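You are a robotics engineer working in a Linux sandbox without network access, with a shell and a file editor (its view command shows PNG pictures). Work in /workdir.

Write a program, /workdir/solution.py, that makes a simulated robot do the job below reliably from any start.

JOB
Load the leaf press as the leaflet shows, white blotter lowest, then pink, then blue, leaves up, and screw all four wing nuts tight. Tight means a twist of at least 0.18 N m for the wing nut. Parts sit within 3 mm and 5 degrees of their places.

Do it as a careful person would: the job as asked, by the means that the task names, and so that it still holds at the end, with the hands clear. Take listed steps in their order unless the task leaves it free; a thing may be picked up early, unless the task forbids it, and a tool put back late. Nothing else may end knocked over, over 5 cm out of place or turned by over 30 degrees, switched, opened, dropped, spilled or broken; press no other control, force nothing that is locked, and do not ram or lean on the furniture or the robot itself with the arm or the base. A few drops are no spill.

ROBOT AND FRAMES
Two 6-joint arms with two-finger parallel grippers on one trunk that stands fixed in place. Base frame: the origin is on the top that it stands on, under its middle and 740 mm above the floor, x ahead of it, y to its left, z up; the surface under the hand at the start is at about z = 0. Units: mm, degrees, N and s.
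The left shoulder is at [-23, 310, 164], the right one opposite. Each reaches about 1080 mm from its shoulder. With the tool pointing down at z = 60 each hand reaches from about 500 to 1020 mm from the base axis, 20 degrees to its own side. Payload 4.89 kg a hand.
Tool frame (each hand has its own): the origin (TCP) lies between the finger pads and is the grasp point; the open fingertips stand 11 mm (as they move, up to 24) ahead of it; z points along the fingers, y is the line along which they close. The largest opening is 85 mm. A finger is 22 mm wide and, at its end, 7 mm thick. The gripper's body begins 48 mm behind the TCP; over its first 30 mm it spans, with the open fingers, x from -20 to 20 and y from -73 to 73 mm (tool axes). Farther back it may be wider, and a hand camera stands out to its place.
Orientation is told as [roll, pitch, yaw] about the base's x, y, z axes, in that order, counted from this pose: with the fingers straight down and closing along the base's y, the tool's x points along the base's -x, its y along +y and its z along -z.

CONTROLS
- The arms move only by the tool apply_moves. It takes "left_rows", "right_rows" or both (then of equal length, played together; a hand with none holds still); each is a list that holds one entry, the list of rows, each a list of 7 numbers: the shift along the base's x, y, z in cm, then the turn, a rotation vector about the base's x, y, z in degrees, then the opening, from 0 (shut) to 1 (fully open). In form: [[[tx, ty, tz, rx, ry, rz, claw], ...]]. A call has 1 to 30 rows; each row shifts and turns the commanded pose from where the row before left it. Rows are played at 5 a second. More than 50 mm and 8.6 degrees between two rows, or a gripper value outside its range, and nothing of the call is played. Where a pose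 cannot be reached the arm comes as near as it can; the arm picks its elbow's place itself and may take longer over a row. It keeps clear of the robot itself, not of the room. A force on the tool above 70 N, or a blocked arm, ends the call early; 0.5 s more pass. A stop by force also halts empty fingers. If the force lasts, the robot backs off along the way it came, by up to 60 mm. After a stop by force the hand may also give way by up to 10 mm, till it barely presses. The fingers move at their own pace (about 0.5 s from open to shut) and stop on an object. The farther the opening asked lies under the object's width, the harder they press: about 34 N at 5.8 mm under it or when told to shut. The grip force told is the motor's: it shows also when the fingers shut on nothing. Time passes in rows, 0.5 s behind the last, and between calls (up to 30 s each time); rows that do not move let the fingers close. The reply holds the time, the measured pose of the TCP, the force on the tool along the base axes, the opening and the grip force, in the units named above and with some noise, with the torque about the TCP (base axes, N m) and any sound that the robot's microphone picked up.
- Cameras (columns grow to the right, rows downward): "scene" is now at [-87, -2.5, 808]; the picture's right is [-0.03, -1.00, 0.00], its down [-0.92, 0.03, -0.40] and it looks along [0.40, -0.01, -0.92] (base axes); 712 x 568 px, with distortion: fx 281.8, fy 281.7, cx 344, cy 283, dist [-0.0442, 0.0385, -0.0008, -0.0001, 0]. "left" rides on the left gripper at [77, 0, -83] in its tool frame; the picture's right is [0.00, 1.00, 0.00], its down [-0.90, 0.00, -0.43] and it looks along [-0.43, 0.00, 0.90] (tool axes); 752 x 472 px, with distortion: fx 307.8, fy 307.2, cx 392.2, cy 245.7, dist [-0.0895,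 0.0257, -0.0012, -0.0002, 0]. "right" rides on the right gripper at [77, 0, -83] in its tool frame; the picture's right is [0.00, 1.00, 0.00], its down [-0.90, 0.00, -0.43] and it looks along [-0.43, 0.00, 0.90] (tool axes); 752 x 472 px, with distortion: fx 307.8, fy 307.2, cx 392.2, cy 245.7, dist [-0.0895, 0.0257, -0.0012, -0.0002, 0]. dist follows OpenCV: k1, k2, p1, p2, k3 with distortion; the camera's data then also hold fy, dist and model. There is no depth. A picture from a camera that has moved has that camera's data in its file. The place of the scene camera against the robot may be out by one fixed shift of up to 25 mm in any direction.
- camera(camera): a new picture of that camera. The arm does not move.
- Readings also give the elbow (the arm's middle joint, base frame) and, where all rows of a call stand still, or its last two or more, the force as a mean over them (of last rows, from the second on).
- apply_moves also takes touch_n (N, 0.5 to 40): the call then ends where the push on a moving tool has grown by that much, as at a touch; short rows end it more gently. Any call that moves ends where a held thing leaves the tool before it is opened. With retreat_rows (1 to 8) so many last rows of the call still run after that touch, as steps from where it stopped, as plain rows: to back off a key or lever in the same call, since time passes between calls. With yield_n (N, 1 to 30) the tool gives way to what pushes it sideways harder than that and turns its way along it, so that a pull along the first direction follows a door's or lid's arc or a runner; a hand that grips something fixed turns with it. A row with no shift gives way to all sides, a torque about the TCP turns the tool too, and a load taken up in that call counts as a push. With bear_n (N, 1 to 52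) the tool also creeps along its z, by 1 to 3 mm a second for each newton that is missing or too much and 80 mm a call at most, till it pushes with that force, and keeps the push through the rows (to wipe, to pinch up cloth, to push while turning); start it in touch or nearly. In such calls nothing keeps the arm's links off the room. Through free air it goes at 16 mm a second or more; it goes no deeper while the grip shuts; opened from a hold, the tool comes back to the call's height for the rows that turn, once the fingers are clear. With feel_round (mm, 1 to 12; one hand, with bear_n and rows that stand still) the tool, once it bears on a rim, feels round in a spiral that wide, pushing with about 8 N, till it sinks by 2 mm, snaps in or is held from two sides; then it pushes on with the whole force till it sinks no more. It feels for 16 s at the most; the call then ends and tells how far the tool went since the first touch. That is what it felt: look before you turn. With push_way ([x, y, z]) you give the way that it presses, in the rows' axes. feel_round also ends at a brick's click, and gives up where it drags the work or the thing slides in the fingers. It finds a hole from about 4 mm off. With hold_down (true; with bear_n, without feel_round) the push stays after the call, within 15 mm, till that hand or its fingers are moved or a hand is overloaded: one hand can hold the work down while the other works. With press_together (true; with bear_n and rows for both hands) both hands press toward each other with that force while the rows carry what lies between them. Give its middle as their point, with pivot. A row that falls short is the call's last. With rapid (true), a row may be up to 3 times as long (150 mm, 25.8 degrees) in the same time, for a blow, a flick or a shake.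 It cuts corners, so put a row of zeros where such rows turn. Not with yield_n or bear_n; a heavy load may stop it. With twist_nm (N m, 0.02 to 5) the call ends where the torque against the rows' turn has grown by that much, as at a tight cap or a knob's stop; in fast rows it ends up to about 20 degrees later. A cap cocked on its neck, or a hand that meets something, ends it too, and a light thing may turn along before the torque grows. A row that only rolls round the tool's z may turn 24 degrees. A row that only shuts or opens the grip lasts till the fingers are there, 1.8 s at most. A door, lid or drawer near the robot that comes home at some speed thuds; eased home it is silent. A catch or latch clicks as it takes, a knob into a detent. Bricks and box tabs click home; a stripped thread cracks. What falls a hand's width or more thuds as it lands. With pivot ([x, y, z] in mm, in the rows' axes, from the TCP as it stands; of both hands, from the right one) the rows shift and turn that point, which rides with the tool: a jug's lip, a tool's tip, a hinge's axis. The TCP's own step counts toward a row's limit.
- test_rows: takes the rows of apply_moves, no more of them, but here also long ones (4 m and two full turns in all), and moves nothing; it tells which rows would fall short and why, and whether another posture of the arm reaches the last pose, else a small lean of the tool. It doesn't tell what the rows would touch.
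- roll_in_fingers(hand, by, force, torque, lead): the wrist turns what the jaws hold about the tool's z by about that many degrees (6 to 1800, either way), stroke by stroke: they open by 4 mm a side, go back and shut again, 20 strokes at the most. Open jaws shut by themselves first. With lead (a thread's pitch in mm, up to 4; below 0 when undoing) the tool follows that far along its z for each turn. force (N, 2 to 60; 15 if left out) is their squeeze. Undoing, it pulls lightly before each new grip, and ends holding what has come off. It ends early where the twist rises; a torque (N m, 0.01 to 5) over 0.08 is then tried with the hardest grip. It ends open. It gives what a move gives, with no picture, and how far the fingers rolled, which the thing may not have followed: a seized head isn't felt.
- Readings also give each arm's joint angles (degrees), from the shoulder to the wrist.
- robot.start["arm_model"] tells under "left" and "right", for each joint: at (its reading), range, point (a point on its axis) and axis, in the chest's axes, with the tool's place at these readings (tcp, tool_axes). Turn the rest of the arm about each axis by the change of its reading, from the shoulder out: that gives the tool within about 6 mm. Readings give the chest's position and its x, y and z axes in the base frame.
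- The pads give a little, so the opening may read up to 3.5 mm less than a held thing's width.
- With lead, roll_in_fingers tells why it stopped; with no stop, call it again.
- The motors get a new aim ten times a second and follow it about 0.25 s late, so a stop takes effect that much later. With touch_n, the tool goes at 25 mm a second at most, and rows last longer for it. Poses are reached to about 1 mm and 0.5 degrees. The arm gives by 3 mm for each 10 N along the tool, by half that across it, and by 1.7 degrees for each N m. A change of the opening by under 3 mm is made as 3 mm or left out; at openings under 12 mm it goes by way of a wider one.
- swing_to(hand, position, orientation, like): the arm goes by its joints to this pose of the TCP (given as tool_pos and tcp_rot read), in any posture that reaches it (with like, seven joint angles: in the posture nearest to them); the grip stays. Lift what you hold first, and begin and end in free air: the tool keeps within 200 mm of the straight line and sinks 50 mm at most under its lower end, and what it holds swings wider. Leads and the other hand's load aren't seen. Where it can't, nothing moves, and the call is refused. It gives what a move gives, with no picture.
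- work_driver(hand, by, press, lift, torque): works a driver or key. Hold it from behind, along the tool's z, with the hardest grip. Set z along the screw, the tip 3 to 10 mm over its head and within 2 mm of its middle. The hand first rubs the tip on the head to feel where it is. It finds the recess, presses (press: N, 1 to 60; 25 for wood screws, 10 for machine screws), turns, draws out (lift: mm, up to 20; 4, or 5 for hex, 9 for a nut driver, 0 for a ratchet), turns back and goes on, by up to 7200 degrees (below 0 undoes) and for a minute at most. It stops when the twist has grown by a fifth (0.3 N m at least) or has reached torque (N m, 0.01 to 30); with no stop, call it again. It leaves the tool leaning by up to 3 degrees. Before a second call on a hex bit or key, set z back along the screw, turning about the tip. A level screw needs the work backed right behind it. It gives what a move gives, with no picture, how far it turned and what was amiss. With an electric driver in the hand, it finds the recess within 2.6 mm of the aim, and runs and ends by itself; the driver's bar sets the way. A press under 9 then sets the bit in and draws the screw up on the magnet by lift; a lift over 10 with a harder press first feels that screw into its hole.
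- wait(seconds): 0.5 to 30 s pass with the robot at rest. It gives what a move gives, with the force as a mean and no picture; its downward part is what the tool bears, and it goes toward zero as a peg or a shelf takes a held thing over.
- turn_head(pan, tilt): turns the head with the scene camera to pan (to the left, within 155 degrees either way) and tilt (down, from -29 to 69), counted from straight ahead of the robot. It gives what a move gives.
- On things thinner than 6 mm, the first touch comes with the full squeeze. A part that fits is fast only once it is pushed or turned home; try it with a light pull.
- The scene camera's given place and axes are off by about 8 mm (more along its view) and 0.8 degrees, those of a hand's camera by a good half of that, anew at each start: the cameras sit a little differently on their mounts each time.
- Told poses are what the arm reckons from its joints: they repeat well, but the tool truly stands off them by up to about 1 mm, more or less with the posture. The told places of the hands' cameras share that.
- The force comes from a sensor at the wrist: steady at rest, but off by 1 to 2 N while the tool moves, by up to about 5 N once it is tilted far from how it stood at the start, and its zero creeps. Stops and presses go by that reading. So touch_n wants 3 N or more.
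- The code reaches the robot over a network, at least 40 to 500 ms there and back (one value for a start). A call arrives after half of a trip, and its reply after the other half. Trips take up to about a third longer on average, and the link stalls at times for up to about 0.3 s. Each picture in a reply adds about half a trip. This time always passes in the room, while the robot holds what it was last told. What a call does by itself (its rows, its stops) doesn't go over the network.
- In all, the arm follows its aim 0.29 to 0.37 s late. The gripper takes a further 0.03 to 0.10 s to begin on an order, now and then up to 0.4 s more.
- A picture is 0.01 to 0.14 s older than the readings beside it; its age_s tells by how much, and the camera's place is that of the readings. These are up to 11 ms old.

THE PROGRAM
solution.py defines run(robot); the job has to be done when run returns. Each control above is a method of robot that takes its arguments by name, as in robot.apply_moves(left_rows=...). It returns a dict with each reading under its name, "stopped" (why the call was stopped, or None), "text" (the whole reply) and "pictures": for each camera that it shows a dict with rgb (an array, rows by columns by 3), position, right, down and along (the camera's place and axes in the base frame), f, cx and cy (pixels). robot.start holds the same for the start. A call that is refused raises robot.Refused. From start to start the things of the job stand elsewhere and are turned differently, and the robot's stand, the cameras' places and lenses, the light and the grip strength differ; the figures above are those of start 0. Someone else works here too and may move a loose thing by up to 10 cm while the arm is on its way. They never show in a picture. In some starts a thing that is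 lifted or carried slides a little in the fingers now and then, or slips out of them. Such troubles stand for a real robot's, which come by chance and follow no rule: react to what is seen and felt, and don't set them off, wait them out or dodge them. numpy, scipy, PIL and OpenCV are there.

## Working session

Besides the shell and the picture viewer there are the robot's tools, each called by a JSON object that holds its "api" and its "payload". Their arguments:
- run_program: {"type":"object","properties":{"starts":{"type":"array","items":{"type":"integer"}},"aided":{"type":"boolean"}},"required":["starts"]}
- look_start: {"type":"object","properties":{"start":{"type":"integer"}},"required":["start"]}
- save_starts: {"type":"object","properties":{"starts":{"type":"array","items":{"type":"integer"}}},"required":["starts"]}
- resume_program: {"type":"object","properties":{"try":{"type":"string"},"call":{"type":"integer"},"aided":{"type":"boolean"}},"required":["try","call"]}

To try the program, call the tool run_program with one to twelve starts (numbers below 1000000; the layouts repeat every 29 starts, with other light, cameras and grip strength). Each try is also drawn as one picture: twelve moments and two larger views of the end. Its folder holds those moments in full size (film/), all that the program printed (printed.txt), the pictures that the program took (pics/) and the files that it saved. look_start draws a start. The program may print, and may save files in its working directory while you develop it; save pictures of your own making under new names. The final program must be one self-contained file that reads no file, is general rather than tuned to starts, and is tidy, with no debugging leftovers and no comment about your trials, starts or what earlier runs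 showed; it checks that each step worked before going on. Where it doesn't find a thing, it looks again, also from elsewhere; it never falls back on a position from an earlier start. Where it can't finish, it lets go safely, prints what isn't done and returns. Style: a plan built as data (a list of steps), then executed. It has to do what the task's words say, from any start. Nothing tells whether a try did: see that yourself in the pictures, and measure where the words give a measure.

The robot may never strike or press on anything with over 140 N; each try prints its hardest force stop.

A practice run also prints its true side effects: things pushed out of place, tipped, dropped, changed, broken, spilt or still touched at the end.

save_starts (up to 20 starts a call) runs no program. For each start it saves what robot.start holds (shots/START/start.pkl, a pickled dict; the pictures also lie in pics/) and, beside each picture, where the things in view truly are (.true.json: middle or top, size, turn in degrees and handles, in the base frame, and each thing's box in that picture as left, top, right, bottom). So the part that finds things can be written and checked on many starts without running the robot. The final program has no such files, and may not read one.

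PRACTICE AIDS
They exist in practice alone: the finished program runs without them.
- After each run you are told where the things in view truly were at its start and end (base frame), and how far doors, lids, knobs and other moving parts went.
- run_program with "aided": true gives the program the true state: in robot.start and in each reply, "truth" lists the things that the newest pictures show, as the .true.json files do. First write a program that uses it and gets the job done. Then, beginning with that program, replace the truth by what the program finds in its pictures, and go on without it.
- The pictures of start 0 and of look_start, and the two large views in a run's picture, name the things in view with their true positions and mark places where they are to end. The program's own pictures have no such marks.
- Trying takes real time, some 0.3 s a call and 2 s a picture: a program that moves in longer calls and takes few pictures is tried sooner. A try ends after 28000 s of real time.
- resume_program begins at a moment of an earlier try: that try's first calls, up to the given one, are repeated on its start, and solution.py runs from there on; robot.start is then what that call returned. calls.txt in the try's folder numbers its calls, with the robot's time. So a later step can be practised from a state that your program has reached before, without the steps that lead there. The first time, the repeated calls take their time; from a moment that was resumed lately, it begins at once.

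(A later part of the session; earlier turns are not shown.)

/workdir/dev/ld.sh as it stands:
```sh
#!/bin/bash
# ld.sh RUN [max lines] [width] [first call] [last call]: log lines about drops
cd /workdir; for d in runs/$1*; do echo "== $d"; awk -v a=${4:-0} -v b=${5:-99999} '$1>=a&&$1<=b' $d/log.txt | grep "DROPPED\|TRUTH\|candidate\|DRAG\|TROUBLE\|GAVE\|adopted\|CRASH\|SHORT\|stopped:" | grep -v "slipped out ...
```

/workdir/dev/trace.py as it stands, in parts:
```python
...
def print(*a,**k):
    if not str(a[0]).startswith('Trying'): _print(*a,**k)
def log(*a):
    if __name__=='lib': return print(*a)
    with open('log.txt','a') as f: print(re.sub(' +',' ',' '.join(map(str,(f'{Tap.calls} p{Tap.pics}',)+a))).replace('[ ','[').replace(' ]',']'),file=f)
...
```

```bash
cd /workdir; dev/ld.sh 056_start10 70 130
```

```text
== runs/056_start10
113 p26 DROPPED end stop row 0 at [227. 76. 104.]
117 p27 TRUTH end stop [227.0, 78.0, 25.0] -6.0 0 [3.0, 47.0]
120 p28 candidate end stop 0.8 [226.9 76.9 22.] yaw 0.2 tilt 0.2
120 p28 adopted
137 p30 DROPPED end stop row 3 at [276. 221. 104.]
141 p31 TRUTH end stop [275.0, 226.0, 40.0] -93.0 0 [18.0, 62.0]
144 p32 candidate end stop 0.85 [275.1 223.8 33.9] yaw 0.4 tilt 0.5
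171 p37 TRUTH end stop [243.0, -94.0, 25.0] 2.0 0 [3.0, 47.0]
182 p39 TROUBLE the fingers did not close on the white blotter
189 p41 candidate white blotter 0.89 [389.3 210.5 16.1] yaw 170.3 tilt 0.9
203 p43 TROUBLE the fingers did not close on the white blotter
210 p45 candidate white blotter 1.0 [388.6 211.5 15.9] yaw 170.7 tilt 0.1
221 p47 TROUBLE the fingers did not close on the white blotter
228 p49 candidate white blotter 1.0 [388.6 211.4 16.3] yaw 170.7 tilt 0.9
239 p51 TROUBLE the fingers did not close on the white blotter
248 p53 candidate white blotter 1.0 [388.5 211.2 15.9] yaw 170.7 tilt 0.0
259 p55 TROUBLE the fingers did not close on the white blotter
266 p57 candidate white blotter 1.0 [388.7 210.7 15.9] yaw 170.7 tilt 0.2
276 p59 TROUBLE the fingers did not close on the white blotter
283 p61 candidate white blotter 1.0 [388.7 210. 16.2] yaw 170.7 tilt 0.8
293 p63 TROUBLE the fingers did not close on the white blotter
300 p65 candidate white blotter 1.0 [388.4 209.9 16.] yaw 170.6 tilt 0.1
310 p67 TROUBLE the fingers did not close on the white blotter
317 p69 candidate white blotter 1.0 [388.2 209.7 15.9] yaw 170.5 tilt 0.1
329 p71 TROUBLE the fingers did not close on the white blotter
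336 p73 candidate white blotter 1.0 [388.2 209.7 16.] yaw 170.5 tilt 0.1
347 p75 TROUBLE the fingers did not close on the white blotter
354 p77 candidate white blotter 1.0 [388.3 209.7 16.] yaw 170.5 tilt 0.0
364 p79 TROUBLE the fingers did not close on the white blotter
371 p81 candidate white blotter 1.0 [388.3 209.5 16.] yaw 170.7 tilt 0.1
385 p83 TROUBLE the fingers did not close on the white blotter
392 p85 candidate white blotter 0.81 [389.4 208.2 16.3] yaw -9.6 tilt 2.3
403 p87 TROUBLE the fingers did not close on the white blotter
410 p89 candidate white blotter 0.84 [389. 208.7 16.4] yaw 170.4 tilt 1.3
421 p91 TROUBLE the fingers did not close on the white blotter
421 p91 GAVE UP 5 place: white blotter at (0.0, 0.0), 14 mm up
434 p93 TROUBLE the fingers did not close on the drying card
441 p95 candidate drying card 0.9 [428.1 -188.4 16.3] yaw 1.3 tilt 0.5
452 p97 TROUBLE the fingers did not close on the drying card
459 p99 candidate drying card 0.87 [427.8 -189.1 16.2] yaw 0.9 tilt 1.1
473 p101 TROUBLE the fingers did not close on the drying card
480 p103 candidate drying card 1.0 [427.5 -189.4 16.1] yaw 1.1 tilt 0.2
491 p105 TROUBLE the fingers did not close on the drying card
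498 p107 candidate drying card 1.0 [427.8 -189. 16.3] yaw 1.1 tilt 0.3
509 p109 TROUBLE the fingers did not close on the drying card
516 p111 candidate drying card 1.0 [427.4 -189.7 16.3] yaw 1.3 tilt 0.3
528 p113 TROUBLE the fingers did not close on the drying card
535 p115 candidate drying card 1.0 [427.7 -190.3 16.] yaw 1.2 tilt 0.2
545 p117 TROUBLE the fingers did not close on the drying card
552 p119 candidate drying card 1.0 [427.4 -190.2 16.3] yaw 1.2 tilt 0.4
562 p121 TROUBLE the fingers did not close on the drying card
569 p123 candidate drying card 1.0 [427.8 -190.8 16.2] yaw 1.4 tilt 0.2
583 p125 TROUBLE the fingers did not close on the drying card
590 p127 candidate drying card 0.93 [427.9 -191. 16.4] yaw 1.3 tilt 0.3
600 p129 TROUBLE the fingers did not close on the drying card
607 p131 candidate drying card 0.86 [428.2 -191.1 16.7] yaw 1.3 tilt 0.5
618 p133 TROUBLE the fingers did not close on the drying card
625 p135 candidate drying card 0.89 [428.3 -192.2 16.5] yaw 1.0 tilt 1.6
636 p137 TROUBLE the fingers did not close on the drying card
643 p139 candidate drying card 0.86 [428.1 -191.4 16.5] yaw 1.1 tilt 0.5
654 p141 TROUBLE the fingers did not close on the drying card
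661 p143 candidate drying card 0.86 [428.2 -191.4 16.5] yaw 1.1 tilt 0.4
672 p145 TROUBLE the fingers did not close on the drying card
672 p145 GAVE UP 6 place: drying card at (0.0, 0.0), 17 mm up
```

```bash
cd /workdir; dev/ld.sh 056_start11 130 120 | grep -v "0.6 None"
```

```text
== runs/056_start11
102 p24 DROPPED end stop row 26 at [251. 67. 104.]
106 p25 TRUTH end stop [249.0, 75.0, 22.0] 77.0 0 [0.0, 44.0]
109 p26 candidate end stop 1.0 [249.2 75.4 29.] yaw -0.3 tilt 0.3
134 p31 TRUTH end stop [301.0, -41.0, 25.0] 83.0 0 [3.0, 47.0]
148 p33 DROPPED end stop row 3 at [267. 167. 104.]
155 p35 candidate end stop 0.82 [268.9 174.6 29.] yaw -0.1 tilt 0.3
180 p40 TRUTH end stop [131.0, -60.0, 25.0] -92.0 0 [3.0, 47.0]
194 p42 DROPPED white blotter row 18 at [259. 72. 89.]
198 p43 TRUTH ivy blotter [270.0, 76.0, 18.0] -117.0 8 [9.0, 26.0]
201 p44 candidate white blotter 1.0 [270.2 77.3 18.1] yaw 62.8 tilt 7.1
231 p51 TRUTH ivy blotter [216.0, -52.0, 16.0] -173.0 0 [14.0, 17.0]
278 p61 DROPPED pink blotter row 4 at [216. -49. 78.]
283 p62 TRUTH fern blotter [215.0, -52.0, 23.0] -174.0 0 [21.0, 24.0]
286 p63 candidate pink blotter 1.0 [215.2 -50.2 22.3] yaw 6.3 tilt 0.4
286 p63 adopted
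304 p66 DROPPED drying card row 2 at [216. -49. 90.]
308 p67 TRUTH drying card [223.0, -99.0, 28.0] 7.0 67 [0.0, 55.0]
311 p68 candidate drying card 0.9 [223.4 -98.2 26.5] yaw 6.6 tilt 67.6
336 p72 TRUTH drying card [201.0, 58.0, 2.0] 179.0 0 [0.0, 4.0]
343 p73 stopped: stopped in row 2 (left hand): the held thing left the tool; the commanded pose is now the measured one 
344 p73 TROUBLE the fingers did not close on the drying card
348 p74 TRUTH drying card [214.0, -38.0, 19.0] 6.0 0 [17.0, 21.0]
348 p74 TRUTH drying card [201.0, 59.0, 2.0] 179.0 0 [0.0, 4.0]
351 p75 candidate drying card 1.0 [201. 60.5 2.] yaw -0.5 tilt 0.1
361 p77 stopped: stopped in row 2 (left hand): the held thing left the tool; the commanded pose is now the measured one 
362 p77 TROUBLE the fingers did not close on the drying card
366 p78 TRUTH drying card [201.0, 53.0, 2.0] 179.0 0 [0.0, 4.0]
369 p79 candidate drying card 1.0 [201.4 54.5 2.] yaw -1.4 tilt 0.1
381 p81 TROUBLE the fingers met something beside the drying card
425 p89 TROUBLE the fingers did not close on the drying card
430 p90 TRUTH drying card [214.0, -42.0, 19.0] 6.0 0 [17.0, 21.0]
433 p91 candidate drying card 1.0 [201.4 55.6 2.2] yaw -1.2 tilt 0.5
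455 p95 TRUTH drying card [117.0, -841.0, 280.0] 36.0 18 [253.0, 307.0]
478 p100 TRUTH drying card [214.0, -42.0, 26.0] -173.0 0 [24.0, 28.0]
496 p103 DROPPED blue blotter row 2 at [213. -42. 89.]
500 p104 TRUTH willow blotter [213.0, -43.0, 29.0] -173.0 0 [28.0, 31.0]
503 p105 candidate blue blotter 0.93 [213.9 -41.6 29.4] yaw 6.7 tilt 0.5
503 p105 adopted
578 p121 DROPPED clamp batten row 6 at [223. -67. 89.]
582 p122 TRUTH clamp batten [268.0, -138.0, 6.0] 102.0 0 [0.0, 12.0]
585 p123 candidate clamp batten 0.85 [268. -134.7 9.2] yaw -78.0 tilt 14.2
611 p129 TRUTH clamp batten [264.0, -36.0, 49.0] -83.0 0 [43.0, 55.0]
653 p138 DROPPED washer row 0 at [259. -4. 88.]
657 p139 TRUTH wide washer [204.0, 19.0, 1.0] -84.0 0 [0.0, 2.0]
660 p140 candidate washer 1.0 [204.6 19.9 1.] yaw -0.0 tilt 0.2
660 p140 DRAG [204.6 19.9 1.] yaw -0.0 tilt 0.2 left [0. 40. 0.]
678 p142 candidate washer 1.0 [204.5 20.2 1.] yaw 0.0 tilt 0.0
678 p142 DRAG [204.5 20.2 1.] yaw 0.0 tilt 0.0 right [0. 40. 0.]
695 p144 candidate washer 1.0 [204.5 19.7 1.] yaw -0.0 tilt 0.0
695 p144 DRAG [204.5 19.7 1.] yaw -0.0 tilt 0.0 right [0. 40. 0.]
709 p146 candidate washer 1.0 [204.5 20.1 1.] yaw -0.0 tilt 0.0
709 p146 DRAG [204.5 20.1 1.] yaw -0.0 tilt 0.0 right [-15.3 37. 0.]
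720 p147 TRUTH wide washer [196.0, 38.0, 1.0] -89.0 0 [0.0, 2.0]
723 p148 candidate washer 1.0 [196.5 38.4 1.] yaw 0.0 tilt 0.0
730 p150 TRUTH wide washer [248.0, 78.0, 1.0] -88.0 0 [0.0, 2.0]
730 p150 TROUBLE the washer is not where it was
737 p152 candidate washer 1.0 [248.6 78.6 1.] yaw 0.0 tilt 0.0
747 p154 stopped: stopped in row 2 (right hand): the held thing left the tool; the commanded pose is now the measured on
748 p154 TROUBLE the fingers did not close on the washer
755 p156 candidate washer 1.0 [249. 78.2 1.] yaw -0.0 tilt 0.0
766 p158 TROUBLE the fingers did not close on the washer
773 p160 candidate washer 1.0 [249.4 78.2 0.9] yaw 0.0 tilt 0.2
783 p162 stopped: stopped in row 2 (right hand): the held thing left the tool; the commanded pose is now the measured on
784 p162 TROUBLE the fingers did not close on the washer
788 p163 TRUTH wide washer [245.0, 79.0, 1.0] -97.0 0 [0.0, 2.0]
791 p164 candidate washer 1.0 [245.5 79.5 1.] yaw -0.0 tilt 0.0
818 p170 TRUTH wide washer [259.0, -4.0, 56.0] -91.0 0 [55.0, 57.0]
839 p174 DROPPED washer row 0 at [168. -81. 78.]
844 p175 TRUTH wide washer [167.0, -82.0, 56.0] 150.0 0 [55.0, 57.0]
847 p176 candidate washer 0.95 [167.5 -80.8 56.7] yaw -0.0 tilt 0.1
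847 p176 adopted
870 p180 DROPPED washer row 0 at [268. -69. 75.]
875 p181 TRUTH wide washer [267.0, -69.0, 66.0] 140.0 55 [56.0, 76.0]
882 p183 candidate washer 0.66 [270.1 -70.2 52.4] yaw -0.0 tilt 0.3
921 p191 stopped: stopped in row 12 (right hand): the held thing left the tool; the commanded pose is now the measured o
925 p192 TRUTH wide washer [258.0, -64.0, 63.0] 32.0 49 [53.0, 73.0]
1047 p227 candidate washer 0.64 [-37.4 -402.1 -1.5] yaw -0.0 tilt 0.0
1047 p227 TROUBLE no washer was found that a hand can take
1067 p232 TROUBLE there is no clear way for the left hand
1129 p251 candidate washer 0.64 [348. 833.5 1.1] yaw 0.0 tilt 0.6
1133 p252 TROUBLE the washer is not where it was
1142 p255 candidate washer 0.64 [215.4 978.4 19.8] yaw -0.0 tilt 0.2
1146 p256 TROUBLE the washer is not where it was
1152 p258 candidate washer 0.64 [239.2 1115.9 4.9] yaw 0.0 tilt 0.1
1156 p259 TROUBLE the washer is not where it was
1165 p262 candidate washer 0.64 [119.1 1200. 11.1] yaw 0.0 tilt 0.5
1169 p263 TROUBLE the washer is not where it was
```

```bash
cd /workdir; grep gripped runs/056_start10/log.txt | head -12 | cut -c1-100; cat > /tmp/a.py <<'E'
import glob,re,numpy as np,collections
for d in sorted(glob.glob('/workdir/runs/04[2-9]*')+glob.glob('/workdir/runs/05*')):
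    try: L=[l.split() for l in open(d+'/log.txt') if ' gripped ' in l]
    except Exception: continue
    g=collections.defaultdict(list)
    for l in L:
        o,s=float(l[3]),float(l[4]); g[min((8,18,22,32,58),key=lambda w:abs(w-o))].append((o,s))
    if len(L)>8: print(d[14:],{k:(round(np.median([a for a,_ in v]),1),min(b for _,b in v),round(np.median([b for _,b in v]),1),max(b for _,b in v)) for k,v in sorted(g.items())})
E
python3 /tmp/a.py | sed 's/np.float64//g'
```

```text
100 p24 gripped 8.2 10.0 [0.3 -0.2 0.] [0.1 -0.2 0.6] False
134 p30 gripped 8.2 10.7 [-0.4 -0.1 -0.3] [0.4 0.4 0.3] False
155 p34 gripped 8.2 9.0 [0.7 0.2 0.] [0.6 0.1 -0.1] False
181 p39 gripped 58.1 4.9 [0.9 0.5 0.1] [0.3 0.4 -0.] False
202 p43 gripped 58.1 4.6 [-0.1 -0.3 -0.1] [0.5 0.1 0.1] False
220 p47 gripped 58.1 4.8 [0. -0.5 -0.3] [0.2 -0. 0.1] False
238 p51 gripped 58.1 5.0 [0.3 0.4 0.8] [0.1 0.2 -0.1] False
258 p55 gripped 58.1 5.0 [-0.5 -0.6 -0.3] [-0. -0.5 0.2] False
275 p59 gripped 58.1 4.5 [0.5 0. 0.7] [0.2 -0.4 -0.] False
292 p63 gripped 58.1 5.3 [0.2 -0.4 0.3] [-0.1 -0.1 0.1] False
309 p67 gripped 58.1 4.6 [-0.3 -0.3 0.3] [0.2 -0.2 0.1] False
328 p71 gripped 58.1 4.8 [-0.3 -0.2 0.5] [-0.1 0.5 0.2] False
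042_start0 {8: ((7.9), 27.5, (27.6), 27.8), 18: ((17.2), 18.9, (19.8), 22.2), 22: ((22.0), 20.1, (21.3), 22.5), 32: ((31.9), 18.9, (19.9), 23.0), 58: ((58.1), 1.0, (18.8), 20.3)}
042_start2 {8: ((8.1), 29.2, (29.4), 29.6), 18: ((17.2), 17.9, (20.5), 20.7), 22: ((22.0), 0.5, (20.0), 20.5), 58: ((58.0), 16.4, (20.1), 20.5)}
043_start31 {8: ((8.0), 21.9, (27.6), 33.4), 18: ((16.6), 18.1, (18.2), 18.6), 22: ((23.2), 0.2, (10.4), 22.1), 32: ((32.0), 0.0, (18.3), 20.9), 58: ((58.0), 16.7, (17.6), 18.0)}
044_start6 {8: ((7.9), 0.0, (21.9), 22.2), 18: ((16.8), 0.0, (15.9), 16.8), 22: ((22.0), 15.1, (16.1), 18.1), 58: ((58.0), 15.5, (16.2), 18.5)}
044_start7 {8: ((8.1), 0.0, (19.7), 35.0), 18: ((16.6), 0.0, (19.4), 20.1), 22: ((22.0), 19.6, (19.9), 20.0), 58: ((58.0), 0.4, (18.4), 20.0)}
055_start8 {8: ((8.0), 17.3, (20.9), 25.3), 18: ((17.4), 17.2, (17.4), 17.7), 22: ((22.0), 17.4, (19.7), 20.3), 58: ((58.0), 16.8, (17.4), 17.9)}
055_start9 {8: ((11.0), 0.1, (3.1), 21.6), 18: ((16.4), 0.1, (16.8), 21.0), 22: ((22.0), 18.6, (20.5), 21.2), 58: ((58.0), 16.4, (16.7), 21.5)}
056_start10 {8: ((8.2), 9.0, (10.0), 10.7), 58: ((58.1), 4.4, (4.9), 5.4)}
056_start11 {8: ((8.0), 0.0, (22.5), 25.7), 18: ((16.6), 0.1, (16.2), 18.4), 22: ((22.4), 15.9, (16.5), 18.4), 58: ((57.9), 0.0, (17.7), 19.3)}
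```

```bash
cd /workdir; cat > solution.py <<'E'
def run(robot):
    out = []
    for claw in (0.1, 0.0, 0.0):
        r = robot.apply_moves(left_rows=[[[0]*6+[claw]]*2], right_rows=[[[0]*6+[claw]]*2])
        out.append((r["left_grip_width"], r["left_grip_force"], r["right_grip_width"], r["right_grip_force"]))
    open("g.txt", "w").write(str(out))
E
```

```text
(no output)
```

{"api": "run_program", "payload": {"starts": [0,10,11,12,13,14,39,68], "aided": true}}

```text
start 0: the program ran to its end; ended at 4 s after 3 calls; force stops 0; side effects: none; picture: runs/057_start0/film.png
truly, at the start (base frame, mm): leaf press base middle [257.0, -84.0, 34.0], turned 55.0 degrees; end stop middle [259.0, 133.0, 29.0], turned -94.0 degrees; ivy blotter middle [422.0, 144.0, 16.0], turned -4.0 degrees; drying card middle [425.0, -458.0, 16.0], turned 0.0 degrees; fern blotter middle [434.0, 319.0, 16.0], turned -4.0 degrees; drying card middle [425.0, -282.0, 16.0], turned 0.0 degrees; willow blotter middle [428.0, 232.0, 16.0], turned -4.0 degrees; drying card middle [425.0, -370.0, 16.0], turned 0.0 degrees; pressing plate middle [289.0, 284.0, 19.0], turned -94.0 degrees; clamp batten middle [294.0, -280.0, 12.0], turned -112.0 degrees; clamp batten middle [90.0, -274.0, 6.0], turned 136.0 degrees; wide washer middle [226.0, 351.0, 15.0], turned -94.0 degrees; wide washer middle [223.0, 301.0, 15.0], turned -94.0 degrees; wide washer middle [219.0, 252.0, 15.0], turned -94.0 degrees; wide washer middle [215.0, 202.0, 15.0], turned -94.0 degrees; wing nut middle [314.0, -425.0, 13.0], turned -143.0 degrees
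truly, at the end (base frame, mm): leaf press base middle [257.0, -84.0, 34.0], turned 55.0 degrees; end stop middle [259.0, 133.0, 29.0], turned -94.0 degrees; ivy blotter middle [422.0, 144.0, 16.0], turned -4.0 degrees; drying card middle [425.0, -458.0, 16.0], turned 0.0 degrees; fern blotter middle [434.0, 319.0, 16.0], turned -4.0 degrees; drying card middle [425.0, -282.0, 16.0], turned 0.0 degrees; willow blotter middle [428.0, 232.0, 16.0], turned -4.0 degrees; drying card middle [425.0, -370.0, 16.0], turned 0.0 degrees; pressing plate middle [289.0, 284.0, 19.0], turned -94.0 degrees; clamp batten middle [294.0, -280.0, 12.0], turned -112.0 degrees; clamp batten middle [90.0, -274.0, 6.0], turned 136.0 degrees; wide washer middle [226.0, 351.0, 15.0], turned -94.0 degrees; wide washer middle [223.0, 301.0, 15.0], turned -94.0 degrees; wide washer middle [219.0, 252.0, 15.0], turned -94.0 degrees; wide washer middle [215.0, 202.0, 15.0], turned -94.0 degrees; wing nut middle [314.0, -425.0, 13.0], turned -143.0 degrees

start 10: the program ran to its end; ended at 4 s after 3 calls; force stops 0; side effects: none; picture: runs/057_start10/film.png
truly, at the start (base frame, mm): leaf press base middle [235.0, -8.0, 34.0], turned 95.0 degrees; end stop middle [272.0, 232.0, 29.0], turned -99.0 degrees; end stop middle [225.0, 216.0, 29.0], turned -99.0 degrees; ivy blotter middle [388.0, 212.0, 16.0], turned -9.0 degrees; drying card middle [433.0, -363.0, 16.0], turned 2.0 degrees; fern blotter middle [416.0, 385.0, 16.0], turned -9.0 degrees; drying card middle [428.0, -187.0, 16.0], turned 2.0 degrees; willow blotter middle [402.0, 298.0, 16.0], turned -9.0 degrees; drying card middle [431.0, -275.0, 16.0], turned 2.0 degrees; pressing plate middle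 [269.0, 363.0, 19.0], turned -99.0 degrees; clamp batten middle [227.0, -407.0, 12.0], turned -47.0 degrees; clamp batten middle [309.0, -342.0, 12.0], turned -88.0 degrees; wide washer middle [204.0, 386.0, 15.0], turned -99.0 degrees; wide washer middle [196.0, 337.0, 15.0], turned -99.0 degrees; wide washer middle [188.0, 287.0, 15.0], turned -99.0 degrees; wing nut middle [131.0, -178.0, 7.0], turned 0.0 degrees
truly, at the end (base frame, mm): leaf press base middle [235.0, -8.0, 34.0], turned 95.0 degrees; end stop middle [272.0, 232.0, 29.0], turned -99.0 degrees; end stop middle [225.0, 216.0, 29.0], turned -99.0 degrees; ivy blotter middle [388.0, 212.0, 16.0], turned -9.0 degrees; drying card middle [433.0, -363.0, 16.0], turned 2.0 degrees; fern blotter middle [416.0, 385.0, 16.0], turned -9.0 degrees; drying card middle [428.0, -187.0, 16.0], turned 2.0 degrees; willow blotter middle [402.0, 298.0, 16.0], turned -9.0 degrees; drying card middle [431.0, -275.0, 16.0], turned 2.0 degrees; pressing plate middle [269.0, 363.0, 19.0], turned -99.0 degrees; clamp batten middle [227.0, -407.0, 12.0], turned -47.0 degrees; clamp batten middle [309.0, -342.0, 12.0], turned -88.0 degrees; wide washer middle [204.0, 386.0, 15.0], turned -99.0 degrees; wide washer middle [196.0, 337.0, 15.0], turned -99.0 degrees; wide washer middle [188.0, 287.0, 15.0], turned -99.0 degrees; wing nut middle [131.0, -178.0, 7.0], turned 0.0 degrees

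start 11: the program ran to its end; ended at 4 s after 3 calls; force stops 0; side effects: none; picture: runs/057_start11/film.png
truly, at the start (base frame, mm): leaf press base middle [216.0, -51.0, 34.0], turned 6.0 degrees; end stop middle [269.0, 173.0, 29.0], turned -104.0 degrees; end stop middle [221.0, 161.0, 29.0], turned -104.0 degrees; ivy blotter middle [383.0, 142.0, 16.0], turned -14.0 degrees; drying card middle [425.0, -408.0, 16.0], turned 0.0 degrees; fern blotter middle [427.0, 312.0, 16.0], turned -14.0 degrees; drying card middle [425.0, -232.0, 16.0], turned 0.0 degrees; willow blotter middle [405.0, 227.0, 16.0], turned -14.0 degrees; drying card middle [425.0, -320.0, 16.0], turned 0.0 degrees; pressing plate middle [278.0, 303.0, 19.0], turned -104.0 degrees; clamp batten middle [283.0, -258.0, 12.0], turned 88.0 degrees; clamp batten middle [14.0, -186.0, 6.0], turned 95.0 degrees; wide washer middle [228.0, 381.0, 15.0], turned -104.0 degrees; wide washer middle [215.0, 333.0, 15.0], turned -104.0 degrees; wide washer middle [203.0, 284.0, 15.0], turned -104.0 degrees; wide washer middle [190.0, 236.0, 15.0], turned -104.0 degrees
truly, at the end (base frame, mm): leaf press base middle [216.0, -51.0, 34.0], turned 6.0 degrees; end stop middle [269.0, 173.0, 29.0], turned -104.0 degrees; end stop middle [221.0, 161.0, 29.0], turned -104.0 degrees; ivy blotter middle [383.0, 142.0, 16.0], turned -14.0 degrees; drying card middle [425.0, -408.0, 16.0], turned 0.0 degrees; fern blotter middle [427.0, 312.0, 16.0], turned -14.0 degrees; drying card middle [425.0, -232.0, 16.0], turned 0.0 degrees; willow blotter middle [405.0, 227.0, 16.0], turned -14.0 degrees; drying card middle [425.0, -320.0, 16.0], turned 0.0 degrees; pressing plate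 middle [278.0, 303.0, 19.0], turned -104.0 degrees; clamp batten middle [283.0, -258.0, 12.0], turned 88.0 degrees; clamp batten middle [14.0, -186.0, 6.0], turned 95.0 degrees; wide washer middle [228.0, 381.0, 15.0], turned -104.0 degrees; wide washer middle [215.0, 333.0, 15.0], turned -104.0 degrees; wide washer middle [203.0, 284.0, 15.0], turned -104.0 degrees; wide washer middle [190.0, 236.0, 15.0], turned -104.0 degrees

start 12: the program ran to its end; ended at 5 s after 3 calls; force stops 0; side effects: none; picture: runs/057_start12/film.png
truly, at the start (base frame, mm): leaf press base middle [230.0, 41.0, 34.0], turned 106.0 degrees; end stop middle [293.0, 286.0, 29.0], turned -88.0 degrees; end stop middle [250.0, 261.0, 29.0], turned -88.0 degrees; ivy blotter middle [411.0, 287.0, 16.0], turned 2.0 degrees; drying card middle [425.0, -308.0, 16.0], turned 0.0 degrees; fern blotter middle [406.0, 463.0, 16.0], turned 2.0 degrees; drying card middle [425.0, -132.0, 16.0], turned 0.0 degrees; willow blotter middle [408.0, 375.0, 16.0], turned 2.0 degrees; drying card middle [425.0, -220.0, 16.0], turned 0.0 degrees; pressing plate middle [265.0, 413.0, 19.0], turned -88.0 degrees; clamp batten middle [92.0, -104.0, 6.0], turned -139.0 degrees; clamp batten middle [222.0, -179.0, 12.0], turned 101.0 degrees; wide washer middle [200.0, 324.0, 15.0], turned -88.0 degrees; wing nut middle [214.0, -100.0, 13.0], turned 170.0 degrees; wing nut middle [139.0, -200.0, 7.0], turned -9.0 degrees; wing nut middle [77.0, -179.0, 7.0], turned 83.0 degrees
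truly, at the end (base frame, mm): leaf press base middle [230.0, 41.0, 34.0], turned 106.0 degrees; end stop middle [293.0, 286.0, 29.0], turned -88.0 degrees; end stop middle [250.0, 261.0, 29.0], turned -88.0 degrees; ivy blotter middle [411.0, 287.0, 16.0], turned 2.0 degrees; drying card middle [425.0, -308.0, 16.0], turned 0.0 degrees; fern blotter middle [406.0, 463.0, 16.0], turned 2.0 degrees; drying card middle [425.0, -132.0, 16.0], turned 0.0 degrees; willow blotter middle [408.0, 375.0, 16.0], turned 2.0 degrees; drying card middle [425.0, -220.0, 16.0], turned 0.0 degrees; pressing plate middle [265.0, 413.0, 19.0], turned -88.0 degrees; clamp batten middle [92.0, -104.0, 6.0], turned -139.0 degrees; clamp batten middle [222.0, -179.0, 12.0], turned 101.0 degrees; wide washer middle [200.0, 324.0, 15.0], turned -88.0 degrees; wing nut middle [214.0, -100.0, 13.0], turned 170.0 degrees; wing nut middle [139.0, -200.0, 7.0], turned -9.0 degrees; wing nut middle [77.0, -179.0, 7.0], turned 83.0 degrees

start 13: the program ran to its end; ended at 4 s after 3 calls; force stops 0; side effects: none; picture: runs/057_start13/film.png
truly, at the start (base frame, mm): leaf press base middle [290.0, 205.0, 34.0], turned 125.0 degrees; end stop middle [286.0, 461.0, 29.0], turned -93.0 degrees; end stop middle [241.0, 440.0, 29.0], turned -93.0 degrees; ivy blotter middle [404.0, 452.0, 16.0], turned -3.0 degrees; drying card middle [425.0, -158.0, 16.0], turned 0.0 degrees; fern blotter middle [414.0, 628.0, 16.0], turned -3.0 degrees; drying card middle [425.0, 18.0, 16.0], turned 0.0 degrees; willow blotter middle [409.0, 540.0, 16.0], turned -3.0 degrees; drying card middle [425.0, -70.0, 16.0], turned 0.0 degrees; pressing plate middle [269.0, 590.0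, 19.0], turned -93.0 degrees; clamp batten middle [135.0, -159.0, 6.0], turned 146.0 degrees; clamp batten middle [249.0, -181.0, 12.0], turned -94.0 degrees; wide washer middle [205.0, 657.0, 15.0], turned -93.0 degrees; wide washer middle [202.0, 607.0, 15.0], turned -93.0 degrees; wide washer middle [199.0, 557.0, 15.0], turned -93.0 degrees; wide washer middle [196.0, 507.0, 15.0], turned -93.0 degrees
truly, at the end (base frame, mm): leaf press base middle [290.0, 205.0, 34.0], turned 125.0 degrees; end stop middle [286.0, 461.0, 29.0], turned -93.0 degrees; end stop middle [241.0, 440.0, 29.0], turned -93.0 degrees; ivy blotter middle [404.0, 452.0, 16.0], turned -3.0 degrees; drying card middle [425.0, -158.0, 16.0], turned 0.0 degrees; fern blotter middle [414.0, 628.0, 16.0], turned -3.0 degrees; drying card middle [425.0, 18.0, 16.0], turned 0.0 degrees; willow blotter middle [409.0, 540.0, 16.0], turned -3.0 degrees; drying card middle [425.0, -70.0, 16.0], turned 0.0 degrees; pressing plate middle [269.0, 590.0, 19.0], turned -93.0 degrees; clamp batten middle [135.0, -159.0, 6.0], turned 146.0 degrees; clamp batten middle [249.0, -181.0, 12.0], turned -94.0 degrees; wide washer middle [205.0, 657.0, 15.0], turned -93.0 degrees; wide washer middle [202.0, 607.0, 15.0], turned -93.0 degrees; wide washer middle [199.0, 557.0, 15.0], turned -93.0 degrees; wide washer middle [196.0, 507.0, 15.0], turned -93.0 degrees

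start 14: the program ran to its end; ended at 5 s after 3 calls; force stops 0; side effects: none; picture: runs/057_start14/film.png
truly, at the start (base frame, mm): leaf press base middle [325.0, 258.0, 34.0], turned -150.0 degrees; end stop middle [309.0, 474.0, 29.0], turned -86.0 degrees; end stop middle [266.0, 447.0, 29.0], turned -86.0 degrees; ivy blotter middle [427.0, 480.0, 16.0], turned 4.0 degrees; drying card middle [425.0, -158.0, 16.0], turned 0.0 degrees; fern blotter middle [414.0, 656.0, 16.0], turned 4.0 degrees; drying card middle [425.0, 18.0, 16.0], turned 0.0 degrees; willow blotter middle [420.0, 568.0, 16.0], turned 4.0 degrees; drying card middle [425.0, -70.0, 16.0], turned 0.0 degrees; pressing plate middle [276.0, 600.0, 19.0], turned -86.0 degrees; clamp batten middle [107.0, 50.0, 6.0], turned -46.0 degrees; clamp batten middle [93.0, -95.0, 6.0], turned 14.0 degrees; wide washer middle [204.0, 658.0, 15.0], turned -86.0 degrees; wide washer middle [207.0, 608.0, 15.0], turned -86.0 degrees; wide washer middle [211.0, 558.0, 15.0], turned -86.0 degrees; wide washer middle [214.0, 509.0, 15.0], turned -86.0 degrees
truly, at the end (base frame, mm): leaf press base middle [325.0, 258.0, 34.0], turned -150.0 degrees; end stop middle [309.0, 474.0, 29.0], turned -86.0 degrees; end stop middle [266.0, 447.0, 29.0], turned -86.0 degrees; ivy blotter middle [427.0, 480.0, 16.0], turned 4.0 degrees; drying card middle [425.0, -158.0, 16.0], turned 0.0 degrees; fern blotter middle [414.0, 656.0, 16.0], turned 4.0 degrees; drying card middle [425.0, 18.0, 16.0], turned 0.0 degrees; willow blotter middle [420.0, 568.0, 16.0], turned 4.0 degrees; drying card middle [425.0, -70.0, 16.0], turned 0.0 degrees; pressing plate middle [276.0, 600.0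, 19.0], turned -86.0 degrees; clamp batten middle [107.0, 50.0, 6.0], turned -46.0 degrees; clamp batten middle [93.0, -95.0, 6.0], turned 14.0 degrees; wide washer middle [204.0, 658.0, 15.0], turned -86.0 degrees; wide washer middle [207.0, 608.0, 15.0], turned -86.0 degrees; wide washer middle [211.0, 558.0, 15.0], turned -86.0 degrees; wide washer middle [214.0, 509.0, 15.0], turned -86.0 degrees

start 39: the program ran to its end; ended at 4 s after 3 calls; force stops 0; side effects: none; picture: runs/057_start39/film.png
truly, at the start (base frame, mm): leaf press base middle [235.0, -8.0, 34.0], turned 95.0 degrees; end stop middle [272.0, 232.0, 29.0], turned -99.0 degrees; end stop middle [225.0, 216.0, 29.0], turned -99.0 degrees; ivy blotter middle [388.0, 212.0, 16.0], turned -9.0 degrees; drying card middle [433.0, -363.0, 16.0], turned 2.0 degrees; fern blotter middle [416.0, 385.0, 16.0], turned -9.0 degrees; drying card middle [428.0, -187.0, 16.0], turned 2.0 degrees; willow blotter middle [402.0, 298.0, 16.0], turned -9.0 degrees; drying card middle [431.0, -275.0, 16.0], turned 2.0 degrees; pressing plate middle [269.0, 363.0, 19.0], turned -99.0 degrees; clamp batten middle [227.0, -407.0, 12.0], turned -47.0 degrees; clamp batten middle [309.0, -342.0, 12.0], turned -88.0 degrees; wide washer middle [212.0, 436.0, 15.0], turned -99.0 degrees; wide washer middle [204.0, 386.0, 15.0], turned -99.0 degrees; wide washer middle [196.0, 337.0, 15.0], turned -99.0 degrees; wide washer middle [188.0, 287.0, 15.0], turned -99.0 degrees
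truly, at the end (base frame, mm): leaf press base middle [235.0, -8.0, 34.0], turned 95.0 degrees; end stop middle [272.0, 232.0, 29.0], turned -99.0 degrees; end stop middle [225.0, 216.0, 29.0], turned -99.0 degrees; ivy blotter middle [388.0, 212.0, 16.0], turned -9.0 degrees; drying card middle [433.0, -363.0, 16.0], turned 2.0 degrees; fern blotter middle [416.0, 385.0, 16.0], turned -9.0 degrees; drying card middle [428.0, -187.0, 16.0], turned 2.0 degrees; willow blotter middle [402.0, 298.0, 16.0], turned -9.0 degrees; drying card middle [431.0, -275.0, 16.0], turned 2.0 degrees; pressing plate middle [269.0, 363.0, 19.0], turned -99.0 degrees; clamp batten middle [227.0, -407.0, 12.0], turned -47.0 degrees; clamp batten middle [309.0, -342.0, 12.0], turned -88.0 degrees; wide washer middle [212.0, 436.0, 15.0], turned -99.0 degrees; wide washer middle [204.0, 386.0, 15.0], turned -99.0 degrees; wide washer middle [196.0, 337.0, 15.0], turned -99.0 degrees; wide washer middle [188.0, 287.0, 15.0], turned -99.0 degrees

start 68: the program ran to its end; ended at 4 s after 3 calls; force stops 0; side effects: none; picture: runs/057_start68/film.png
truly, at the start (base frame, mm): leaf press base middle [235.0, -8.0, 34.0], turned 95.0 degrees; end stop middle [272.0, 232.0, 29.0], turned -99.0 degrees; end stop middle [225.0, 216.0, 29.0], turned -99.0 degrees; ivy blotter middle [388.0, 212.0, 16.0], turned -9.0 degrees; drying card middle [433.0, -363.0, 16.0], turned 2.0 degrees; fern blotter middle [416.0, 385.0, 16.0], turned -9.0 degrees; drying card middle [428.0, -187.0, 16.0], turned 2.0 degrees; willow blotter middle [402.0, 298.0, 16.0], turned -9.0 degrees; drying card middle [431.0, -275.0, 16.0], turned 2.0 degrees; pressing plate middle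 [269.0, 363.0, 19.0], turned -99.0 degrees; clamp batten middle [227.0, -407.0, 12.0], turned -47.0 degrees; clamp batten middle [309.0, -342.0, 12.0], turned -88.0 degrees; wide washer middle [196.0, 337.0, 15.0], turned -99.0 degrees; wide washer middle [188.0, 287.0, 15.0], turned -99.0 degrees; wing nut middle [131.0, -178.0, 7.0], turned 0.0 degrees; wing nut middle [187.0, -286.0, 7.0], turned -122.0 degrees
truly, at the end (base frame, mm): leaf press base middle [235.0, -8.0, 34.0], turned 95.0 degrees; end stop middle [272.0, 232.0, 29.0], turned -99.0 degrees; end stop middle [225.0, 216.0, 29.0], turned -99.0 degrees; ivy blotter middle [388.0, 212.0, 16.0], turned -9.0 degrees; drying card middle [433.0, -363.0, 16.0], turned 2.0 degrees; fern blotter middle [416.0, 385.0, 16.0], turned -9.0 degrees; drying card middle [428.0, -187.0, 16.0], turned 2.0 degrees; willow blotter middle [402.0, 298.0, 16.0], turned -9.0 degrees; drying card middle [431.0, -275.0, 16.0], turned 2.0 degrees; pressing plate middle [269.0, 363.0, 19.0], turned -99.0 degrees; clamp batten middle [227.0, -407.0, 12.0], turned -47.0 degrees; clamp batten middle [309.0, -342.0, 12.0], turned -88.0 degrees; wide washer middle [196.0, 337.0, 15.0], turned -99.0 degrees; wide washer middle [188.0, 287.0, 15.0], turned -99.0 degrees; wing nut middle [131.0, -178.0, 7.0], turned 0.0 degrees; wing nut middle [187.0, -286.0, 7.0], turned -122.0 degrees
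```

```bash
cd /workdir; for d in runs/057*; do echo $d $(cat $d/g.txt); done
```

```text
runs/057_start0 [(8.8, 0.1, 8.4, 0.0), (0.0, 28.1, 0.0, 24.6), (0.0, 27.3, 0.0, 24.7)]
runs/057_start10 [(9.2, 0.1, 8.5, 0.1), (0.0, 17.0, 0.0, 17.9), (0.0, 17.2, 0.0, 17.7)]
runs/057_start11 [(8.0, 0.1, 7.7, 0.0), (0.0, 22.6, 0.0, 22.4), (0.0, 22.3, 0.0, 22.2)]
runs/057_start12 [(8.9, 0.0, 8.1, 0.1), (0.0, 21.3, 0.0, 20.7), (0.0, 21.0, 0.0, 20.2)]
runs/057_start13 [(7.5, 0.2, 9.2, 0.0), (0.0, 34.5, 0.0, 32.0), (0.0, 34.8, 0.0, 31.5)]
runs/057_start14 [(8.7, 0.0, 8.4, 0.1), (0.0, 20.4, 0.0, 18.9), (0.0, 20.7, 0.0, 18.0)]
runs/057_start39 [(8.6, 0.0, 8.3, 0.1), (0.0, 15.8, 0.0, 14.1), (0.0, 15.9, 0.0, 14.6)]
runs/057_start68 [(9.4, 0.2, 9.0, 0.0), (0.0, 21.5, 0.0, 23.7), (0.0, 22.0, 0.0, 23.4)]
```

```bash
cd /workdir
for d in runs/0[23]* runs/04[0-3]*; do [ -f $d/log.txt ] && grep -H -B3 "slipped out\|MOVED" $d/log.txt | grep "slipped out\|MOVED\|gripped" | cut -c6-130; done | head -60
```

```text
029_start3/log.txt-99 p29 gripped 7.9 23.8 [0.2 0.4 0.1] [0.4 0.2 0.4]
029_start3/log.txt:104 p31 held MOVED [0.3 0.1 -0. -0. -0.6 -0.] 0.62 [0.3 0.1 0.4 -0. -1.6 -0.] 0.75
029_start3/log.txt-201 p57 gripped 58.1 18.0 [0.4 -0.2 0.] [-0.4 0.4 -0.3]
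029_start3/log.txt:204 p58 held MOVED [-0.2 -0.7 -0.5 0. 1.2 0.4] 0.69 [-0.1 -0.1 -2.7 -0.1 -0.2 -0.] 0.88
036_start4/log.txt-612 p128 gripped 16.8 18.8 [-0.1 1.2 -0.6] [-0.4 0.5 0.1] False
036_start4/log.txt:616 p129 held MOVED [0.2 0. -0.1 -0. 1. -0.] 0.67 [1.4 -0.1 -4.4 0.1 -2.6 -0.3] 0.83
042_start0/log.txt-192 p43 gripped 58.1 18.7 [0.3 -0.3 1.2] [-0. -0.1 -0.1] False
042_start0/log.txt:196 p44 held MOVED [0.8 -1.6 -0.2 0. -0.4 -0.2] 0.49 [0.4 0.3 -5.7 0.1 0.1 -0.1] 0.97
042_start0/log.txt-221 p50 gripped 58.1 18.8 [-0.3 -0.7 1.6] [0.7 -0.1 0.1] False
042_start0/log.txt:224 p50 TROUBLE the pink blotter slipped out of the left hand
042_start0/log.txt-495 p105 gripped 16.7 18.9 [-0.5 -0.4 1.5] [0.1 -0.2 -0.3] False
042_start0/log.txt:499 p106 held MOVED [-0.6 -0.7 -0.1 -0.1 0.9 -0.] 0.54 [0.3 -0.6 -1.4 -0.1 0.9 0.] 0.70
042_start2/log.txt-307 p69 gripped 58.0 20.5 [-0.8 0. 3.2] [1.2 1. 0.1] False
042_start2/log.txt:314 p71 held MOVED [0.4 1.2 0. 0. -0.3 0.] 0.48 [0.3 -0. 4.8 -0. -0.2 0.] 0.86
042_start2/log.txt-462 p101 gripped 17.9 20.6 [0.1 -0.7 0.8] [-0.2 0.1 -0.3] False
042_start2/log.txt:467 p102 held MOVED [0.7 -0.4 0.1 0. -0.9 -0.] 0.52 [-0.4 -0.3 2. 0. -5.4 0.] 0.66
042_start2/log.txt-631 p138 gripped 17.2 20.7 [0.1 0. 0.6] [0. 0.7 -0.3] False
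042_start2/log.txt:635 p139 held MOVED [0.8 0.4 0.2 -0. -4. -0.6] 0.92 [0.3 0.5 0.6 -0. -4.1 -0.1] 0.89
043_start31/log.txt-399 p85 gripped 21.9 18.9 [-1.7 -2.1 2.9] [0.1 -0.5 -0.8] True
043_start31/log.txt:403 p86 held MOVED [2.2 -0.2 -0.3 0.1 0. 0.4] 0.92 [2.6 -0.2 -0.5 0.1 -0. 0.4] 0.94
043_start31/log.txt-435 p93 gripped 21.9 22.1 [0.4 -1.1 0.5] [0.2 0.3 0.3] False
043_start31/log.txt:439 p94 held MOVED [1.7 0.1 -0.1 -0.1 0.3 0.1] 0.92 [2. 0.1 -0.5 -0.1 0.1 0.1] 0.93
043_start31/log.txt-797 p148 gripped 31.3 17.2 [-1.4 1.2 5.7] [-0.3 -0.1 -0.9] True
043_start31/log.txt:800 p148 TROUBLE the wing nut slipped out of the right hand
043_start31/log.txt-1144 p181 gripped 32.5 18.5 [2.2 0. 4.5] [0.7 -0.5 -1.] True
043_start31/log.txt:1148 p182 held MOVED [1.7 0.5 -0. -0.1 0.1 6.6] 0.40 [1.6 0.3 -1.3 -0.1 0.2 6.4] 0.44 [2.4 1.2 3.9 0. 2.4
043_start34/log.txt-254 p57 gripped 58.1 17.5 [-1. -0.3 0.9] [-0.3 0.4 -0.3] False
043_start34/log.txt:261 p59 held MOVED [-0.1 -0.9 -0.6 0. -1.1 -0.5] 0.69 [-0.1 0.2 -3.5 -0. 0.3 -0.] 0.97
043_start34/log.txt-315 p71 gripped 58.1 17.8 [0.4 -0.2 0.3] [0.2 0.1 -0.] False
043_start34/log.txt:318 p71 TROUBLE the drying card slipped out of the right hand
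```

```bash
cd /workdir; awk '$1>=311&&$1<=455' runs/056_start11/log.txt | grep -v "refit\|held \[" | cut -c1-130
```

```text
311 p68 candidate drying card 0.9 [223.4 -98.2 26.5] yaw 6.6 tilt 67.6
311 p68 move [223.4 -98.2 26.5] yaw 6.6 tilt 67.6 left 0 False 1 10
315 p69 seen 1 [223.6 -98.6 27.9] yaw 6.5 tilt 67.5 q 0.97 s 0.76 c 0.81
318 p70 seen 2 [223.5 -98.5 27.6] yaw 6.5 tilt 67.6 q 0.93 s 0.88 c 0.50
320 p70 gripped 5.1 25.7 [-0.1 -2.9 6.2] [0.6 -1.9 3.3] False
331 p71 move [202. 63. 2.] yaw 180.0 tilt 0.0 left 0 True 0 0
336 p72 TRUTH drying card [201.0, 58.0, 2.0] 179.0 0 [0.0, 4.0]
336 p72 seen 1 [201.4 59.5 2.2] yaw 179.4 tilt 0.3 q 1.00 s 0.80 c 1.00
339 p73 seen 2 [201.4 59.2 2.8] yaw 179.4 tilt 1.1 q 0.83 s 1.00 c 0.88
341 p73 touch [-0.2 0.1 0.8] [-0.2 -0.3 0.3]
343 p73 stopped: stopped in row 2 (left hand): the held thing left the tool; the commanded pose is now the measured one 55.0 0.1
343 p73 gripped 55.0 0.1 [-0.8 -0.8 1.1] [-0.2 0.1 3.3] True
344 p73 TROUBLE the fingers did not close on the drying card
348 p74 TRUTH drying card [214.0, -38.0, 19.0] 6.0 0 [17.0, 21.0]
348 p74 TRUTH drying card [201.0, 59.0, 2.0] 179.0 0 [0.0, 4.0]
351 p75 candidate drying card 1.0 [201. 60.5 2.] yaw -0.5 tilt 0.1
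351 p75 move [201. 60.5 2.] yaw -0.5 tilt 0.1 left 0 True 0 0
355 p76 seen 1 [200.5 60.1 2.] yaw -0.5 tilt 0.5 q 1.00 s 0.80 c 0.99
358 p77 seen 2 [200.9 60.2 2.] yaw -0.5 tilt 0.5 q 1.00 s 1.00 c 0.90
359 p77 touch [0.4 0.8 1.1] [-0.2 0.3 1.1]
361 p77 stopped: stopped in row 2 (left hand): the held thing left the tool; the commanded pose is now the measured one 56.0 0.3
361 p77 gripped 56.0 0.3 [-0.3 0.1 3.4] [0.7 -1.2 2.7] True
362 p77 TROUBLE the fingers did not close on the drying card
366 p78 TRUTH drying card [201.0, 53.0, 2.0] 179.0 0 [0.0, 4.0]
369 p79 candidate drying card 1.0 [201.4 54.5 2.] yaw -1.4 tilt 0.1
369 p79 move [201.4 54.5 2.] yaw -1.4 tilt 0.1 right 0 True 0 0
376 p80 seen 1 [201.1 53.9 2.2] yaw -1.3 tilt 0.6 q 1.00 s 0.77 c 0.94
379 p81 seen 2 [201.3 54. 2.3] yaw -1.3 tilt 0.8 q 1.00 s 1.00 c 0.91
381 p81 touch [-0.3 -0.3 7.7] [-1. 0.7 0.9]
381 p81 TROUBLE the fingers met something beside the drying card
382 p81 move [201.3 54. 2.3] yaw -1.3 tilt 0.8 right 0 True 0 0
386 p82 seen 1 [201.7 54.2 2.4] yaw -1.2 tilt 0.9 q 1.00 s 0.78 c 0.99
389 p83 seen 2 [201.4 54. 1.9] yaw -1.3 tilt 0.3 q 1.00 s 1.00 c 0.96
392 p83 touch [-0.3 0.3 6.5] [-0.6 0.7 1.1]
392 p83 TROUBLE the fingers met something beside the drying card
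393 p83 move [201.4 54. 1.9] yaw -1.3 tilt 0.3 right 0 True 0 1
397 p84 seen 1 [201.2 53.8 2.1] yaw -1.4 tilt 0.3 q 0.98 s 0.64 c 0.91
400 p85 seen 2 [201.2 53.9 2.2] yaw -1.3 tilt 0.3 q 0.98 s 0.88 c 0.91
401 p85 touch [0.1 0.3 8.3] [-0.3 -0.1 0.6]
401 p85 TROUBLE the fingers met something beside the drying card
402 p85 move [201.2 53.9 2.2] yaw -1.3 tilt 0.3 right 0 True 0 1
406 p86 seen 1 [201.3 54.3 2.2] yaw -1.4 tilt 0.3 q 1.00 s 0.93 c 0.99
409 p87 seen 2 [201.4 54. 2.5] yaw -1.3 tilt 0.7 q 0.91 s 1.00 c 0.94
411 p87 touch [-0.5 0.4 7.5] [0. 0.8 1.1]
411 p87 TROUBLE the fingers met something beside the drying card
412 p87 move [201.4 54. 2.5] yaw -1.3 tilt 0.7 right 18 True 0 0
416 p88 seen 1 [201.2 53.9 2.6] yaw -1.5 tilt 0.9 q 1.00 s 0.80 c 0.99
419 p89 seen 2 [201.3 54.1 2.1] yaw -1.3 tilt 0.3 q 0.98 s 1.00 c 0.92
424 p89 gripped 57.6 0.0 [1.8 2. 2.3] [0.7 1. 2.2] True
425 p89 TROUBLE the fingers did not close on the drying card
430 p90 TRUTH drying card [214.0, -42.0, 19.0] 6.0 0 [17.0, 21.0]
433 p91 candidate drying card 1.0 [201.4 55.6 2.2] yaw -1.2 tilt 0.5
433 p91 move [201.4 55.6 2.2] yaw -1.2 tilt 0.5 right 18 True 0 0
437 p92 seen 1 [201.4 55.4 2.1] yaw -1.1 tilt 0.8 q 1.00 s 0.90 c 0.95
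440 p93 seen 2 [201.5 55.3 2.1] yaw -1.1 tilt 0.5 q 0.98 s 1.00 c 0.68
444 p93 gripped 57.9 18.9 [1.7 -1.9 5.6] [0.5 0. -0.3] True
448 p94 press [215.2 -50.3 6.7] yaw 7.0 tilt 0.0 q 0.41 s 0.48 c 0.94
455 p95 TRUTH drying card [117.0, -841.0, 280.0] 36.0 18 [253.0, 307.0]
455 p95 press [213.4 -41.2 6.1] yaw 6.7 tilt 0.1 q 1.00 s 0.82 c 0.99
```

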